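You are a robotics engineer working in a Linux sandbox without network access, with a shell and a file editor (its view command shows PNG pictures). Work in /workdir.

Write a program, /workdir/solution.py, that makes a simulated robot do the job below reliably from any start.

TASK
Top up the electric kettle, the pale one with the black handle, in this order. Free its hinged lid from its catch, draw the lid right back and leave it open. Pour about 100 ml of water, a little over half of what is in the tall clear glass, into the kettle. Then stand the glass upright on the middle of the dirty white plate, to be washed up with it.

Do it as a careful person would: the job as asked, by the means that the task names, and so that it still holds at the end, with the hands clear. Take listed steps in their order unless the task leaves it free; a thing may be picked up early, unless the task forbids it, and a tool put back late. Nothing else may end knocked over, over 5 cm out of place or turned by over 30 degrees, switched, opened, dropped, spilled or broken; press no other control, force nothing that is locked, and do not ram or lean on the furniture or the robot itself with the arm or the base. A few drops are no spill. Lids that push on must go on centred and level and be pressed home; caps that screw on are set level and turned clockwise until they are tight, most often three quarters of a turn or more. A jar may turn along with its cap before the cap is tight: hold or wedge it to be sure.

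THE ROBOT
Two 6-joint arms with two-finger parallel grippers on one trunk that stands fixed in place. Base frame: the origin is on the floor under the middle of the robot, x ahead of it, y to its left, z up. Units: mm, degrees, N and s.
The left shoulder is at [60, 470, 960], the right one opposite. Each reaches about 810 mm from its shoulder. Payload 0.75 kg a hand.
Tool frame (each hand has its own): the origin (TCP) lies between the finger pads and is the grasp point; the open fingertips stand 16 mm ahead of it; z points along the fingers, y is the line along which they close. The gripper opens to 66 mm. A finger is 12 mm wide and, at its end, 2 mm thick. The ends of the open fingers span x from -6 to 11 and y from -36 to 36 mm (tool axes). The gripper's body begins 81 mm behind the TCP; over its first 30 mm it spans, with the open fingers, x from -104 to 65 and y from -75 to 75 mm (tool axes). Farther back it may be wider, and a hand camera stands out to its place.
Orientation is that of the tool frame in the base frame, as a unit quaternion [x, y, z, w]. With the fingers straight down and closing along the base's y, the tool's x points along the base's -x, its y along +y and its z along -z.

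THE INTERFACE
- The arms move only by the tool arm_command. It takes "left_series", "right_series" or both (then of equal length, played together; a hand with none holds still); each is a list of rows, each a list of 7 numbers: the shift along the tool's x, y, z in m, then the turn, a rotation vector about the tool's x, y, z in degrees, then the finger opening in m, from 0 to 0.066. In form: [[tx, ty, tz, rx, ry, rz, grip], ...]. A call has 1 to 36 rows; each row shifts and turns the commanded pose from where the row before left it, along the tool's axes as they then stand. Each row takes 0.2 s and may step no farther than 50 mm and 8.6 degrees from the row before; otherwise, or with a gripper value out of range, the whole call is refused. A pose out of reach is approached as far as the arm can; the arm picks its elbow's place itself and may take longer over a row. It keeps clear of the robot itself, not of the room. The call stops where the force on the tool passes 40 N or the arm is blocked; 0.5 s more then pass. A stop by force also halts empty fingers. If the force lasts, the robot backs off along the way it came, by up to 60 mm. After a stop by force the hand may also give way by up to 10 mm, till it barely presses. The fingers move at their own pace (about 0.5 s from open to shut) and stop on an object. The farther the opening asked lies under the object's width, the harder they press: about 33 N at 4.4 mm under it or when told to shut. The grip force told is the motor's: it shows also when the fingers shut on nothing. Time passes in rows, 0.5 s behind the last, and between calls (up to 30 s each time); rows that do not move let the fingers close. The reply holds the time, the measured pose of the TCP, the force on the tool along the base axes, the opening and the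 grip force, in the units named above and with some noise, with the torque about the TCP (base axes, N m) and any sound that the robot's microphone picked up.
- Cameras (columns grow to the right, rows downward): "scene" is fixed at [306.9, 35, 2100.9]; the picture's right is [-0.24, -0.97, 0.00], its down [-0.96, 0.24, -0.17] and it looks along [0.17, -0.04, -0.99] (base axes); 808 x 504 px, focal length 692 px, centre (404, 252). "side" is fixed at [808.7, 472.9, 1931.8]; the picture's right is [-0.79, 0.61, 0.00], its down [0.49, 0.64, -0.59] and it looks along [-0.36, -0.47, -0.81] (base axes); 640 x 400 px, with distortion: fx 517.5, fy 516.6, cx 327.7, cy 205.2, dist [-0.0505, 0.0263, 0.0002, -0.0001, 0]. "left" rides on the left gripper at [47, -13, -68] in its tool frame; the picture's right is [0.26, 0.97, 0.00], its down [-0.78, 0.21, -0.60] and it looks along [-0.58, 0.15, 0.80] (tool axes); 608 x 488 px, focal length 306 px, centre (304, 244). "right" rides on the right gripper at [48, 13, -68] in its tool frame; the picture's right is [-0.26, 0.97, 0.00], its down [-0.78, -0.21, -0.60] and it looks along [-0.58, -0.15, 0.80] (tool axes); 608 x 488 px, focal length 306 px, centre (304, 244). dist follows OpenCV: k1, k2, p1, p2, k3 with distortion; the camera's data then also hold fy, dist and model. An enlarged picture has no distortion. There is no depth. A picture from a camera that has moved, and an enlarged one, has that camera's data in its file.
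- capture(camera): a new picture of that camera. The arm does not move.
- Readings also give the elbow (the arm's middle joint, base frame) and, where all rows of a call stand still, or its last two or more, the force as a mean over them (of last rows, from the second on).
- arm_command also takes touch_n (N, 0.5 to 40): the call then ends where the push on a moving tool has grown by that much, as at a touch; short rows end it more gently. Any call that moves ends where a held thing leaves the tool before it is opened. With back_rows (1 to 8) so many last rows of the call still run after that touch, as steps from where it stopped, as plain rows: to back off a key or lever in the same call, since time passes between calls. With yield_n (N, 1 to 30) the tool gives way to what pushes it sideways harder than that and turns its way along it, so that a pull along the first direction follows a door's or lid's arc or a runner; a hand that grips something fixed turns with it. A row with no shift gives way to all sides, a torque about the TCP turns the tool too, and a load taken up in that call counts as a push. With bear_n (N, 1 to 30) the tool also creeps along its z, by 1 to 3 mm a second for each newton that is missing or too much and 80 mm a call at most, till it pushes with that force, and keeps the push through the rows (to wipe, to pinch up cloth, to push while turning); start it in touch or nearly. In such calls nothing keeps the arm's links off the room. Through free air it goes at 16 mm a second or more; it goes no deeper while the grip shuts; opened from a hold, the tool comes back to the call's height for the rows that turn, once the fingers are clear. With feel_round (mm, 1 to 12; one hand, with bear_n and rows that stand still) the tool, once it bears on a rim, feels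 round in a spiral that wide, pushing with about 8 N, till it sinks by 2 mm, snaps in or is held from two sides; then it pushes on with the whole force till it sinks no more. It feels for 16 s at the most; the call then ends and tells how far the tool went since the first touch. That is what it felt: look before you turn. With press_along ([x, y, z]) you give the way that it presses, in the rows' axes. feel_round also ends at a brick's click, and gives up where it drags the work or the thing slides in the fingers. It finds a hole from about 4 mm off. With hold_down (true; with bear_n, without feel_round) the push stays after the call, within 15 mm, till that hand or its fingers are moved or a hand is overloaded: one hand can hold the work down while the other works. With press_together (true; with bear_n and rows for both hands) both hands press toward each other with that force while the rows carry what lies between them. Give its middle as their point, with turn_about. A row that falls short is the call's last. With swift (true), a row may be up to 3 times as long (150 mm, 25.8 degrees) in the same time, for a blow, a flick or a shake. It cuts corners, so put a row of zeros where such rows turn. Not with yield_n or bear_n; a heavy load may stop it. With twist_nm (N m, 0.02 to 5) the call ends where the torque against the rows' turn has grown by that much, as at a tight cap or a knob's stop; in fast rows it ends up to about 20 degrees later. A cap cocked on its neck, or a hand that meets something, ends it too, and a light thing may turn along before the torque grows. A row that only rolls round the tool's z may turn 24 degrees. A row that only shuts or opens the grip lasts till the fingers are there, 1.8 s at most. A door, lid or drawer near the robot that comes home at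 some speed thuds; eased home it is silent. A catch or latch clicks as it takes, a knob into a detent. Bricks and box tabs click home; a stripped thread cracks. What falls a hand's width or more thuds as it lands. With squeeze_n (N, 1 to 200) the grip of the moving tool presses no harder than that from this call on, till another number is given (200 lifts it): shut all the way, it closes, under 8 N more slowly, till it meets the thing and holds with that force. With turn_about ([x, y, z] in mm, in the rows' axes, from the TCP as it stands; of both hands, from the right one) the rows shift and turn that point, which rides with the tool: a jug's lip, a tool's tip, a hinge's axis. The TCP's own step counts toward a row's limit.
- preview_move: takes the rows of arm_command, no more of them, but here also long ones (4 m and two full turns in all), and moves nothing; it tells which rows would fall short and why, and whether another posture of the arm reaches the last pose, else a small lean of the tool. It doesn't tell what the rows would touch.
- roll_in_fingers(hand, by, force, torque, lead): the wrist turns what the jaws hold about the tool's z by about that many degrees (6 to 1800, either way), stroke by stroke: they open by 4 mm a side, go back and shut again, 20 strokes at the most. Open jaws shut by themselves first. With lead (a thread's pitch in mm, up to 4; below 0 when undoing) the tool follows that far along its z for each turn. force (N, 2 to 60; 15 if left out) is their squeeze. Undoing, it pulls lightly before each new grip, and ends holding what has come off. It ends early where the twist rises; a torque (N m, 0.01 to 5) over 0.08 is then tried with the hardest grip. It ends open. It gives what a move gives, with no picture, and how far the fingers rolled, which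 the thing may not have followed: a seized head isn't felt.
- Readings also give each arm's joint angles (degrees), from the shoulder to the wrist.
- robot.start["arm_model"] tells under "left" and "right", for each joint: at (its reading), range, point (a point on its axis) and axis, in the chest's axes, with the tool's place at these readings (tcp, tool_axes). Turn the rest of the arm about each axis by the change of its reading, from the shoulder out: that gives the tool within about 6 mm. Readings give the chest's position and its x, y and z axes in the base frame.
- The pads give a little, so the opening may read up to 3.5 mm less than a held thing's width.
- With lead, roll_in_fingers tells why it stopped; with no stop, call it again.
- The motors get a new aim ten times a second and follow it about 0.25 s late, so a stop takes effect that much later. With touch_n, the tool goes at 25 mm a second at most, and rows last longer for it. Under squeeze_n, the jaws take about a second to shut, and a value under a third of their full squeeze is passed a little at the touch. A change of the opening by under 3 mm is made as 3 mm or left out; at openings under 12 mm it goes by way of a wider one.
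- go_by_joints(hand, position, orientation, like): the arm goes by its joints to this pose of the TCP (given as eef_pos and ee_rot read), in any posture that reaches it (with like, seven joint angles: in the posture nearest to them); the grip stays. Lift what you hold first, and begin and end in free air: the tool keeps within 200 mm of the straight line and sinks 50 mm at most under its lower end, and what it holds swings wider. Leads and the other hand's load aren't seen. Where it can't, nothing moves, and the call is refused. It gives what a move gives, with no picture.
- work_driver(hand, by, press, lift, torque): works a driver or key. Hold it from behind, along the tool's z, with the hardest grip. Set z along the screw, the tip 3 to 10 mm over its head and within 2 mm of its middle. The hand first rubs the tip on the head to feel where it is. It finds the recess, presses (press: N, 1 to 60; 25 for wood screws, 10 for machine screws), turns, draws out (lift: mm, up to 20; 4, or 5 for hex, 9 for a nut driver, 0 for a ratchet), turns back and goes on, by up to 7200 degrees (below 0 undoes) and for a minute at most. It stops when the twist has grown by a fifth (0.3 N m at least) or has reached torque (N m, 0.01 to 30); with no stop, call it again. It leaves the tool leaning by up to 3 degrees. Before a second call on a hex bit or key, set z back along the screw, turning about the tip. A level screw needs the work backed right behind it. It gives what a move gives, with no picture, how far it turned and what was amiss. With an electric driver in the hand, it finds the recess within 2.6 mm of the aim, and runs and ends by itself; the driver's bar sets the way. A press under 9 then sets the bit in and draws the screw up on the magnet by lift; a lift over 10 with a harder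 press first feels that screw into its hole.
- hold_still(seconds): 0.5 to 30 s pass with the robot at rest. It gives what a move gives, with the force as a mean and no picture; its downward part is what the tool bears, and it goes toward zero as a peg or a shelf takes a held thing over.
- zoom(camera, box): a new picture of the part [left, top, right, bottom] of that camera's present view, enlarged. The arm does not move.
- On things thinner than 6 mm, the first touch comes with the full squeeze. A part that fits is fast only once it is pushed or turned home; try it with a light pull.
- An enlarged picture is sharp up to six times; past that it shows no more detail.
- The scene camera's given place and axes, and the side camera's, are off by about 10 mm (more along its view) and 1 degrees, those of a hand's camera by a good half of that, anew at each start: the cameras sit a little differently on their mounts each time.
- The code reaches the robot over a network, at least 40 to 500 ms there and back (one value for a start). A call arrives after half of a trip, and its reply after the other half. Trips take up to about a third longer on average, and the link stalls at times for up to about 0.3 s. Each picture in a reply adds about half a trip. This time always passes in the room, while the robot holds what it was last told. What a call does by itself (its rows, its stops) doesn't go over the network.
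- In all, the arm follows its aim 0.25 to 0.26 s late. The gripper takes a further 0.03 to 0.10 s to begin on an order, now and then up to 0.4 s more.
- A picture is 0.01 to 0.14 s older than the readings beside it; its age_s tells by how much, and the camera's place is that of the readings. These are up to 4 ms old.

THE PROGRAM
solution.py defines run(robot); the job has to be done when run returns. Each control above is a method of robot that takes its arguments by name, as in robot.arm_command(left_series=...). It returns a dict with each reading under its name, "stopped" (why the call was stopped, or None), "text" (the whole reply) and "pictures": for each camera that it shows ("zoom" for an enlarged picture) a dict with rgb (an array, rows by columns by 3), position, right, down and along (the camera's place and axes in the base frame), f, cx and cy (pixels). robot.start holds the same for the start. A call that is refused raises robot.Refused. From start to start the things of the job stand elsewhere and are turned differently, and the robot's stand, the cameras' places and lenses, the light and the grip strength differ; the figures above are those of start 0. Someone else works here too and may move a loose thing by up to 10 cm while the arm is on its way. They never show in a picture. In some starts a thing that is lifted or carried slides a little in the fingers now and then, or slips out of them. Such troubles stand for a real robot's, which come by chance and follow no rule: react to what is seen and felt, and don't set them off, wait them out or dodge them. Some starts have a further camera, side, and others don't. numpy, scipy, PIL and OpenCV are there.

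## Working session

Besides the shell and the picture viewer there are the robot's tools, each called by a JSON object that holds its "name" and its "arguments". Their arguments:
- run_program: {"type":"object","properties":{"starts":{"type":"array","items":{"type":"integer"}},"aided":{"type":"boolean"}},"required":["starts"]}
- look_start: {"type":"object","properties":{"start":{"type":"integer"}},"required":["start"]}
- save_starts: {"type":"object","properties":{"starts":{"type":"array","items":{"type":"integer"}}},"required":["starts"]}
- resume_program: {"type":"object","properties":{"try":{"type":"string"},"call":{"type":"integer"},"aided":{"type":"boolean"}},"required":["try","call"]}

Start 0 reads:
time: 0.0
left_eef_pos: [300.1, 469.9, 1158.5]
left_ee_rot: [-0.001, 1.0, 0.001, -0.003]
left_force: [-0.2, 0.3, 0.1]
left_wrist_torque: [-0.04, 0.02, -0.04]
left_opening: 66.1
left_grip_force: 0.0
left_joint angles: [0.1, -19.3, 0.0, 90.8, -0.1, 108.9, 0.1]
left_elbow: [16.9, 470.0, 1263.0]
right_eef_pos: [300.5, -470.0, 1158.1]
right_ee_rot: [-0.002, 1.0, -0.001, -0.003]
right_force: [-0.1, -0.6, 0.3]
right_wrist_torque: [0.02, 0.05, 0.0]
right_opening: 66.1
right_grip_force: 0.1
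right_joint angles: [0.1, -19.2, 0.0, 90.7, -0.1, 108.9, -0.2]
right_elbow: [18.1, -470.2, 1263.0]
chest position: [0.0, -0.1, 960.0]
chest axes: [[1.0, 0.0, 0.0], [0.0, 1.0, 0.0], [0.0, 0.0, 1.0]]
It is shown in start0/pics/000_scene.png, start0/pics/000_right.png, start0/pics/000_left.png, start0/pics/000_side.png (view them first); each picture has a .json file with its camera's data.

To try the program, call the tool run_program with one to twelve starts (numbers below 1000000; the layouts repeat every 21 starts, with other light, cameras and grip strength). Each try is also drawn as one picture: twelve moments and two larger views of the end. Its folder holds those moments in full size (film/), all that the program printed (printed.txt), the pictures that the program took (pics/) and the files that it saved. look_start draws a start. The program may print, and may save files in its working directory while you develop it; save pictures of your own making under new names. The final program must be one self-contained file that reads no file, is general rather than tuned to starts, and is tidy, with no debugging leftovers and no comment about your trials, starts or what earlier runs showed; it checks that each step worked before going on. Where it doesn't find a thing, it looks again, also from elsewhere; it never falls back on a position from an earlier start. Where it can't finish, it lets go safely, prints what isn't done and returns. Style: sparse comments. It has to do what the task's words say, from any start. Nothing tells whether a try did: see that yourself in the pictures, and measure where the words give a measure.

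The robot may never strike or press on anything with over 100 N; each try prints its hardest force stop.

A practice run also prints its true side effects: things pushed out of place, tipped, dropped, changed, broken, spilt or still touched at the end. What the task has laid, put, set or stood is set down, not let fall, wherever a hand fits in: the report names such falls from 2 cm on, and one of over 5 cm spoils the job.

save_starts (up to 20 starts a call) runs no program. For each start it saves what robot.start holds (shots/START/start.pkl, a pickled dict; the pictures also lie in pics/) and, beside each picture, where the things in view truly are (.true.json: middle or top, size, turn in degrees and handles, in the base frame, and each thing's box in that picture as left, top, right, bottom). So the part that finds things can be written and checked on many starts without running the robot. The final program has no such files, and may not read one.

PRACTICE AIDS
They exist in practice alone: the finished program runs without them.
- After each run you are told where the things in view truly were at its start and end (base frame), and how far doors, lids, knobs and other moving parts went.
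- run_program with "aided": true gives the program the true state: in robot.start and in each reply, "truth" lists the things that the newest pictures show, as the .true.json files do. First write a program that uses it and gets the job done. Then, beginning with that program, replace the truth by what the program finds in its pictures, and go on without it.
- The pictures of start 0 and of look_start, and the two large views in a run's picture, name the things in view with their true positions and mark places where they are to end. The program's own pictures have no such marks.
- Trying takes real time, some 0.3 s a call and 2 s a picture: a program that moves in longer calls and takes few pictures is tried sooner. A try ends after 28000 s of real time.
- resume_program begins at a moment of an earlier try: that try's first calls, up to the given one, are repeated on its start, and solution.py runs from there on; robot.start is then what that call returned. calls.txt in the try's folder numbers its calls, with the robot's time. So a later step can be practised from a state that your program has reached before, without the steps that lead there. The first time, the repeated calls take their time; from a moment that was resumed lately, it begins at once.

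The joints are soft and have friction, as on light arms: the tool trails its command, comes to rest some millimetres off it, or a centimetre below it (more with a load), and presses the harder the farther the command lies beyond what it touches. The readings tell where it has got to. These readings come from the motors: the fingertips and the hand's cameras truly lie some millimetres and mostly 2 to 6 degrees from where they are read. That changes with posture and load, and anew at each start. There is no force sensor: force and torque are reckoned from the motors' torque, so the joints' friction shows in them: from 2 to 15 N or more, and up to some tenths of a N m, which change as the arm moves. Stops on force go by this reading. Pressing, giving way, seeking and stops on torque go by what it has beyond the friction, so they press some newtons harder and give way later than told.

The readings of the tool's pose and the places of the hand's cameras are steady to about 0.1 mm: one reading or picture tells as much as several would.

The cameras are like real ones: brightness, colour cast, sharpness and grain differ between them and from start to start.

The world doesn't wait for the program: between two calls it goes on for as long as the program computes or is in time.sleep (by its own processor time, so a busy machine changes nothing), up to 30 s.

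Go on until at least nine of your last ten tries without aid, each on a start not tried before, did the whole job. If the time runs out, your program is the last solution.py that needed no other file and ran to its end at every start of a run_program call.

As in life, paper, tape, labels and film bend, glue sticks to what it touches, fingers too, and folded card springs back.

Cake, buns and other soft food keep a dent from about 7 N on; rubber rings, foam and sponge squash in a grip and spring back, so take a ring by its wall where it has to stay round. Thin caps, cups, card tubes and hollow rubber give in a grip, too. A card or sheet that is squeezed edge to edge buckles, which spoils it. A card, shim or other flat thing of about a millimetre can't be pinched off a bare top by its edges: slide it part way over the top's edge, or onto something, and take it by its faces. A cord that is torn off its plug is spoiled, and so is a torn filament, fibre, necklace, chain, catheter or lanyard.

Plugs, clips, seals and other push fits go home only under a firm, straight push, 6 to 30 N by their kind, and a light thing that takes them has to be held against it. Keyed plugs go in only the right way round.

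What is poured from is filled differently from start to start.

```bash
cd /workdir; ls -laR . | head -50; cat start0/pics/*.json; nproc; free -g; python3 -c "import cv2, scipy, numpy, PIL; print(cv2.__version__, scipy.__version__, numpy.__version__, PIL.__version__)"; python3 --version
```

```text
.:
total 16
drwxr-xr-x  4 agent agent 4096 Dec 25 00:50 .
drwxr-xr-x 22 root  root  4096 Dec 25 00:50 ..
drwxr-xr-x  2 agent agent 4096 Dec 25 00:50 pics
drwxr-xr-x  3 agent agent 4096 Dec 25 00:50 start0

./pics:
total 8
drwxr-xr-x 2 agent agent 4096 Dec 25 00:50 .
drwxr-xr-x 4 agent agent 4096 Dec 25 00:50 ..

./start0:
total 12
drwxr-xr-x 3 agent agent 4096 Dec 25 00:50 .
drwxr-xr-x 4 agent agent 4096 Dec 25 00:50 ..
drwxr-xr-x 2 agent agent 4096 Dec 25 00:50 pics

./start0/pics:
total 1996
drwxr-xr-x 2 agent agent   4096 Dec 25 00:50 .
drwxr-xr-x 3 agent agent   4096 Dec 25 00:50 ..
-rw-r--r-- 1 agent agent    195 Jan  1  1970 000_left.json
-rw-r--r-- 1 agent agent 463152 Jan  1  1970 000_left.png
-rw-r--r-- 1 agent agent    199 Jan  1  1970 000_right.json
-rw-r--r-- 1 agent agent 425108 Jan  1  1970 000_right.png
-rw-r--r-- 1 agent agent    195 Jan  1  1970 000_scene.json
-rw-r--r-- 1 agent agent 674517 Jan  1  1970 000_scene.png
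-rw-r--r-- 1 agent agent    274 Jan  1  1970 000_side.json
-rw-r--r-- 1 agent agent 449703 Jan  1  1970 000_side.png
{"position": [252.6, 457.1, 1226.9], "right": [-0.258, 0.9661, 0.0032], "down": [0.7787, 0.2061, 0.5925], "along": [0.5718, 0.1554, -0.8056], "f": 306.5, "cx": 304.0, "cy": 244.0, "age_s": 0.036}{"position": [254.6, -457.4, 1226.2], "right": [0.2522, 0.9677, -0.0032], "down": [0.7807, -0.2015, 0.5916], "along": [0.5718, -0.1517, -0.8062], "f": 306.5, "cx": 304.0, "cy": 244.0, "age_s": 0.047}{"position": [306.9, 35.0, 2100.9], "right": [-0.244, -0.9698, 0.0], "down": [-0.9556, 0.2404, -0.1703], "along": [0.1651, -0.0415, -0.9854], "f": 692.4, "cx": 404.0, "cy": 252.0, "age_s": 0.019}{"position": [808.7, 472.9, 1931.8], "right": [-0.7931, 0.609, 0.0], "down": [0.4903, 0.6386, -0.5931], "along": [-0.3612, -0.4704, -0.8051], "f": 517.5, "cx": 327.7, "cy": 205.2, "fy": 516.6, "dist": [-0.0505, 0.0263, 0.0002, -0.0001, 0], "model": "radial", "age_s": 0.035}2
               total        used        free      shared  buff/cache   available
Mem:               3           0           3           0           0           3
Swap:              0           0           0
4.12.0 1.16.1 2.3.5 12.3.0
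Python 3.13.15
```

View /workdir/start0/pics/000_scene.png

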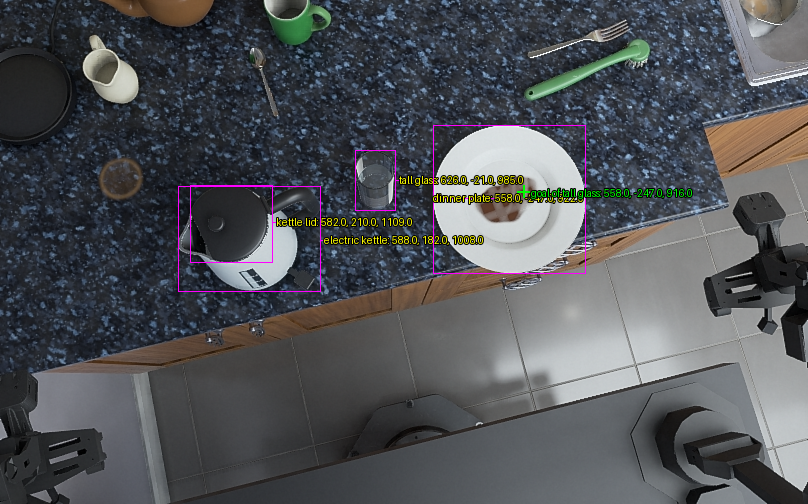

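View /workdir/start0/pics/000_side.png

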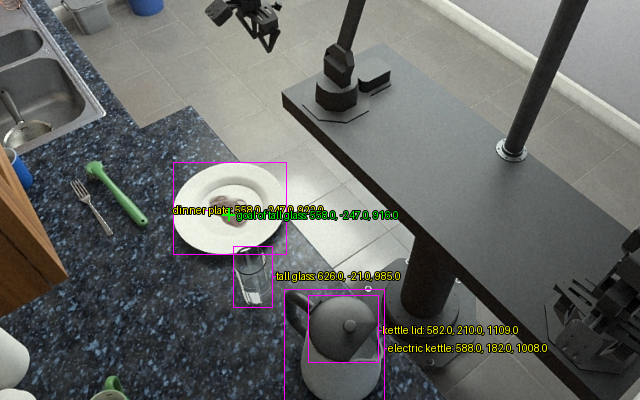

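View /workdir/start0/pics/000_left.png

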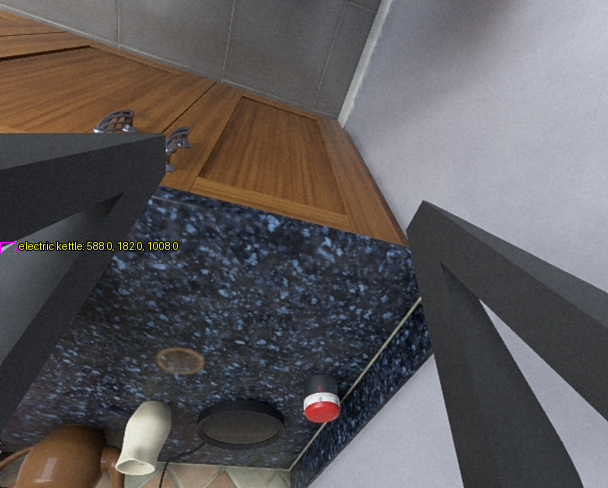

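View /workdir/start0/pics/000_right.png

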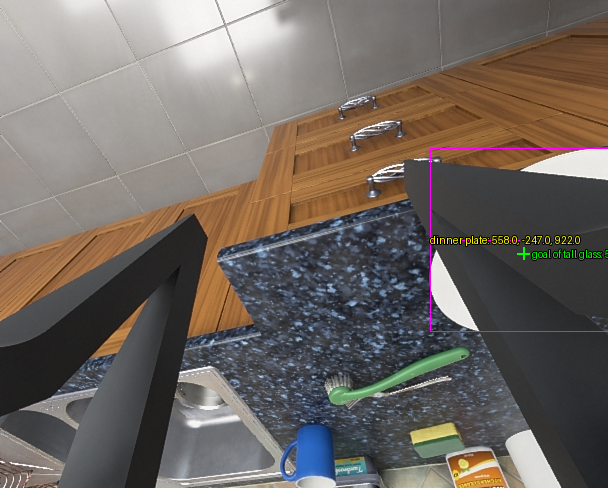

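{"name": "save_starts", "arguments": {"starts": [0,1,2,3,4,5,6,7,8,9,10,11,12,13,14,15,16,17,18,19]}}

```text
shots/0: start.pkl, pics/000_scene.true.json, pics/000_right.true.json, pics/000_left.true.json, pics/000_side.true.json
shots/1: start.pkl, pics/000_scene.true.json, pics/000_right.true.json, pics/000_left.true.json, pics/000_side.true.json
shots/2: start.pkl, pics/000_scene.true.json, pics/000_right.true.json, pics/000_left.true.json, pics/000_side.true.json
shots/3: start.pkl, pics/000_scene.true.json, pics/000_right.true.json, pics/000_left.true.json, pics/000_side.true.json
shots/4: start.pkl, pics/000_scene.true.json, pics/000_right.true.json, pics/000_left.true.json, pics/000_side.true.json
shots/5: start.pkl, pics/000_scene.true.json, pics/000_right.true.json, pics/000_left.true.json, pics/000_side.true.json
shots/6: start.pkl, pics/000_scene.true.json, pics/000_right.true.json, pics/000_left.true.json, pics/000_side.true.json
shots/7: start.pkl, pics/000_scene.true.json, pics/000_right.true.json, pics/000_left.true.json, pics/000_side.true.json
shots/8: start.pkl, pics/000_scene.true.json, pics/000_right.true.json, pics/000_left.true.json, pics/000_side.true.json
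shots/9: start.pkl, pics/000_scene.true.json, pics/000_right.true.json, pics/000_left.true.json, pics/000_side.true.json
shots/10: start.pkl, pics/000_scene.true.json, pics/000_right.true.json, pics/000_left.true.json, pics/000_side.true.json
shots/11: start.pkl, pics/000_scene.true.json, pics/000_right.true.json, pics/000_left.true.json, pics/000_side.true.json
shots/12: start.pkl, pics/000_scene.true.json, pics/000_right.true.json, pics/000_left.true.json, pics/000_side.true.json
shots/13: start.pkl, pics/000_scene.true.json, pics/000_right.true.json, pics/000_left.true.json, pics/000_side.true.json
shots/14: start.pkl, pics/000_scene.true.json, pics/000_right.true.json, pics/000_left.true.json, pics/000_side.true.json
shots/15: start.pkl, pics/000_scene.true.json, pics/000_right.true.json, pics/000_left.true.json, pics/000_side.true.json
shots/16: start.pkl, pics/000_scene.true.json, pics/000_right.true.json, pics/000_left.true.json, pics/000_side.true.json
shots/17: start.pkl, pics/000_scene.true.json, pics/000_right.true.json, pics/000_left.true.json, pics/000_side.true.json
shots/18: start.pkl, pics/000_scene.true.json, pics/000_right.true.json, pics/000_left.true.json, pics/000_side.true.json
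shots/19: start.pkl, pics/000_scene.true.json, pics/000_right.true.json, pics/000_left.true.json, pics/000_side.true.json
```

{"name": "look_start", "arguments": {"start": 1}}

```text
time: 0.0
left_eef_pos: [300.3, 469.6, 1158.1]
left_ee_rot: [-0.001, 1.0, 0.0, -0.003]
left_force: [0.1, 0.4, 0.7]
left_wrist_torque: [0.01, 0.0, -0.04]
left_opening: 66.0
left_grip_force: 0.0
left_joint angles: [0.1, -19.3, 0.0, 90.8, 0.0, 108.9, 0.1]
left_elbow: [17.1, 470.2, 1263.2]
right_eef_pos: [300.9, -470.2, 1158.2]
right_ee_rot: [0.002, 1.0, -0.001, -0.003]
right_force: [-1.2, -0.1, -0.2]
right_wrist_torque: [-0.02, -0.04, 0.0]
right_opening: 66.0
right_grip_force: 0.1
right_joint angles: [0.0, -19.2, 0.0, 90.7, -0.1, 108.9, 0.1]
right_elbow: [18.1, -470.0, 1263.0]
chest position: [-0.0, -0.1, 959.7]
chest axes: [[1.0, 0.0, 0.0], [0.0, 1.0, 0.0], [0.0, 0.0, 1.0]]
pictures: runs/002_start1/pics/000_scene.png, runs/002_start1/pics/000_right.png, runs/002_start1/pics/000_left.png, runs/002_start1/pics/000_side.png
```

{"name": "save_starts", "arguments": {"starts": [20,21,22,23,24,25,26,27,28,29,30,31,32,33,34,35,36,37,38,39]}}

```text
shots/20: start.pkl, pics/000_scene.true.json, pics/000_right.true.json, pics/000_left.true.json, pics/000_side.true.json
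shots/21: start.pkl, pics/000_scene.true.json, pics/000_right.true.json, pics/000_left.true.json, pics/000_side.true.json
shots/22: start.pkl, pics/000_scene.true.json, pics/000_right.true.json, pics/000_left.true.json, pics/000_side.true.json
shots/23: start.pkl, pics/000_scene.true.json, pics/000_right.true.json, pics/000_left.true.json, pics/000_side.true.json
shots/24: start.pkl, pics/000_scene.true.json, pics/000_right.true.json, pics/000_left.true.json, pics/000_side.true.json
shots/25: start.pkl, pics/000_scene.true.json, pics/000_right.true.json, pics/000_left.true.json, pics/000_side.true.json
shots/26: start.pkl, pics/000_scene.true.json, pics/000_right.true.json, pics/000_left.true.json, pics/000_side.true.json
shots/27: start.pkl, pics/000_scene.true.json, pics/000_right.true.json, pics/000_left.true.json, pics/000_side.true.json
shots/28: start.pkl, pics/000_scene.true.json, pics/000_right.true.json, pics/000_left.true.json, pics/000_side.true.json
shots/29: start.pkl, pics/000_scene.true.json, pics/000_right.true.json, pics/000_left.true.json, pics/000_side.true.json
shots/30: start.pkl, pics/000_scene.true.json, pics/000_right.true.json, pics/000_left.true.json, pics/000_side.true.json
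shots/31: start.pkl, pics/000_scene.true.json, pics/000_right.true.json, pics/000_left.true.json, pics/000_side.true.json
shots/32: start.pkl, pics/000_scene.true.json, pics/000_right.true.json, pics/000_left.true.json, pics/000_side.true.json
shots/33: start.pkl, pics/000_scene.true.json, pics/000_right.true.json, pics/000_left.true.json, pics/000_side.true.json
shots/34: start.pkl, pics/000_scene.true.json, pics/000_right.true.json, pics/000_left.true.json, pics/000_side.true.json
shots/35: start.pkl, pics/000_scene.true.json, pics/000_right.true.json, pics/000_left.true.json, pics/000_side.true.json
shots/36: start.pkl, pics/000_scene.true.json, pics/000_right.true.json, pics/000_left.true.json, pics/000_side.true.json
shots/37: start.pkl, pics/000_scene.true.json, pics/000_right.true.json, pics/000_left.true.json, pics/000_side.true.json
shots/38: start.pkl, pics/000_scene.true.json, pics/000_right.true.json, pics/000_left.true.json, pics/000_side.true.json
shots/39: start.pkl, pics/000_scene.true.json, pics/000_right.true.json, pics/000_left.true.json, pics/000_side.true.json
```

```bash
cd /workdir; ls shots/0 shots/0/pics; cat shots/0/pics/000_scene.true.json; echo; python3 -c "
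import pickle
d=pickle.load(open('shots/0/start.pkl','rb'))
for k,v in d.items():
    if k=='pictures':
        for c,p in v.items(): print(c,{a:(b if a!='rgb' else b.shape) for a,b in p.items()})
    else: print(k,':',v)
"
```

```text
shots/0:
pics
start.pkl

shots/0/pics:
000_left.json
000_left.png
000_left.true.json
000_right.json
000_right.png
000_right.true.json
000_scene.json
000_scene.png
000_scene.true.json
000_side.json
000_side.png
000_side.true.json
{"time_s": 0.0, "things": [{"name": "kettle lid", "centre": [582.0, 210.0, 1109.0], "handles": [[578.0, 226.0, 1132.0]], "moves": "turns", "axis": [0.97, 0.24, 0.0], "pivot": [595.0, 153.0, 1109.0], "now": -0.0, "shut_open": [0.0, 82.0], "box": [190, 185, 272, 262]}, {"name": "tall glass", "centre": [626.0, -21.0, 985.0], "size": [64.0, 62.0, 150.0], "yaw": -46.0, "tilt": 0, "foot_top_z": [910.0, 1060.0], "box": [355, 150, 395, 210]}, {"name": "electric kettle", "centre": [588.0, 182.0, 1008.0], "size": [219.0, 156.0, 196.0], "yaw": -76.0, "tilt": 0, "foot_top_z": [910.0, 1106.0], "handles": [[610.0, 92.0, 1023.0]], "box": [178, 186, 320, 291]}, {"name": "plate", "top": [558.0, -247.0, 916.0], "size": [125.0, 125.0], "yaw": -84.0}, {"name": "dinner plate", "centre": [558.0, -247.0, 922.0], "size": [270.0, 266.0, 25.0], "yaw": -84.0, "tilt": 0, "foot_top_z": [910.0, 935.0], "box": [433, 125, 585, 273]}]}
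stopped : None
text : time: 0.0
left_eef_pos: [300.1, 469.9, 1158.5]
left_ee_rot: [-0.001, 1.0, 0.001, -0.003]
left_force: [-0.2, 0.3, 0.1]
left_wrist_torque: [-0.04, 0.02, -0.04]
left_opening: 66.1
left_grip_force: 0.0
left_joint angles: [0.1, -19.3, 0.0, 90.8, -0.1, 108.9, 0.1]
left_elbow: [16.9, 470.0, 1263.0]
right_eef_pos: [300.5, -470.0, 1158.1]
right_ee_rot: [-0.002, 1.0, -0.001, -0.003]
right_force: [-0.1, -0.6, 0.3]
right_wrist_torque: [0.02, 0.05, 0.0]
right_opening: 66.1
right_grip_force: 0.1
right_joint angles: [0.1, -19.2, 0.0, 90.7, -0.1, 108.9, -0.2]
right_elbow: [18.1, -470.2, 1263.0]
chest position: [0.0, -0.1, 960.0]
chest axes: [[1.0, 0.0, 0.0], [0.0, 1.0, 0.0], [0.0, 0.0, 1.0]]
time : 0.0
left_eef_pos : [300.1, 469.9, 1158.5]
left_ee_rot : [-0.001, 1.0, 0.001, -0.003]
left_force : [-0.2, 0.3, 0.1]
left_wrist_torque : [-0.04, 0.02, -0.04]
left_opening : 66.1
left_grip_force : 0.0
left_joint angles : [0.1, -19.3, 0.0, 90.8, -0.1, 108.9, 0.1]
left_elbow : [16.9, 470.0, 1263.0]
right_eef_pos : [300.5, -470.0, 1158.1]
right_ee_rot : [-0.002, 1.0, -0.001, -0.003]
right_force : [-0.1, -0.6, 0.3]
right_wrist_torque : [0.02, 0.05, 0.0]
right_opening : 66.1
right_grip_force : 0.1
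right_joint angles : [0.1, -19.2, 0.0, 90.7, -0.1, 108.9, -0.2]
right_elbow : [18.1, -470.2, 1263.0]
chest position : [0.0, -0.1, 960.0]
chest axes : [[1.0, 0.0, 0.0], [0.0, 1.0, 0.0], [0.0, 0.0, 1.0]]
scene {'position': array([ 306.9,   35. , 2100.9]), 'right': array([-0.244 , -0.9698,  0.    ]), 'down': array([-0.9556,  0.2404, -0.1703]), 'along': array([ 0.1651, -0.0415, -0.9854]), 'f': 692.4, 'cx': 404.0, 'cy': 252.0, 'age_s': 0.019, 'rgb': (504, 808, 3)}
right {'position': array([ 254.6, -457.4, 1226.2]), 'right': array([ 0.2522,  0.9677, -0.0032]), 'down': array([ 0.7807, -0.2015,  0.5916]), 'along': array([ 0.5718, -0.1517, -0.8062]), 'f': 306.5, 'cx': 304.0, 'cy': 244.0, 'age_s': 0.047, 'rgb': (488, 608, 3)}
left {'position': array([ 252.6,  457.1, 1226.9]), 'right': array([-0.258 ,  0.9661,  0.0032]), 'down': array([0.7787, 0.2061, 0.5925]), 'along': array([ 0.5718,  0.1554, -0.8056]), 'f': 306.5, 'cx': 304.0, 'cy': 244.0, 'age_s': 0.036, 'rgb': (488, 608, 3)}
side {'position': array([ 808.7,  472.9, 1931.8]), 'right': array([-0.7931,  0.609 ,  0.    ]), 'down': array([ 0.4903,  0.6386, -0.5931]), 'along': array([-0.3612, -0.4704, -0.8051]), 'f': 517.5, 'cx': 327.7, 'cy': 205.2, 'fy': 516.6, 'dist': array([-0.0505,  0.0263,  0.0002, -0.0001,  0.    ]), 'model': 'radial', 'age_s': 0.035, 'rgb': (400, 640, 3)}
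arm_model : {'left': {'at': [0.09, -19.33, 0.0, 90.81, -0.09, 108.89, 0.12], 'range': [[-175.0, 175.0], [-104.0, 70.0], [0.0, 0.0], [2.0, 178.0], [-175.0, 175.0], [-105.0, 126.0], [-175.0, 175.0]], 'point': [[60.0, 470.0, -48.0], [60.0, 470.0, 0.0], [60.0, 470.0, 0.0], [16.9, 470.1, 302.8], [206.5, 469.8, 366.3], [301.4, 469.6, 398.1], [300.7, 469.8, 293.3]], 'axis': [[0.0, 0.0, -1.0], [0.0016, 1.0, 0.0], [0.0, 0.0, 0.0], [0.0016, 1.0, 0.0], [-0.9482, 0.0015, -0.3176], [0.0011, 1.0, 0.0014], [0.0065, -0.0014, 1.0]], 'slides': [False, False, False, False, False, False, False], 'tcp': [300.1, 469.9, 198.3], 'tool_axes': [[-1.0, -0.0018, 0.0057], [-0.0018, 1.0, 0.0014], [-0.0057, 0.0014, -1.0]]}, 'right': {'at': [0.09, -19.19, 0.0, 90.75, -0.08, 108.88, -0.19], 'range': [[-175.0, 175.0], [-104.0, 70.0], [0.0, 0.0], [2.0, 178.0], [-175.0, 175.0], [-105.0, 126.0], [-175.0, 175.0]], 'point': [[60.0, -470.0, -48.1], [60.0, -470.0, 0.0], [60.0, -470.0, 0.0], [17.6, -470.1, 302.9], [207.3, -469.8, 366.2], [302.2, -469.6, 397.8], [301.4, -469.8, 293.1]], 'axis': [[0.0, 0.0, 1.0], [-0.0015, 1.0, 0.0], [0.0, 0.0, 0.0], [-0.0015, 1.0, 0.0], [0.9486, 0.0015, 0.3164], [-0.0011, 1.0, -0.0014], [-0.0077, -0.0014, -1.0]], 'slides': [False, False, False, False, False, False, False], 'tcp': [300.8, -469.9, 198.1], 'tool_axes': [[-1.0, -0.0036, 0.0069], [-0.0036, 1.0, -0.0013], [-0.0069, -0.0014, -1.0]]}}
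```

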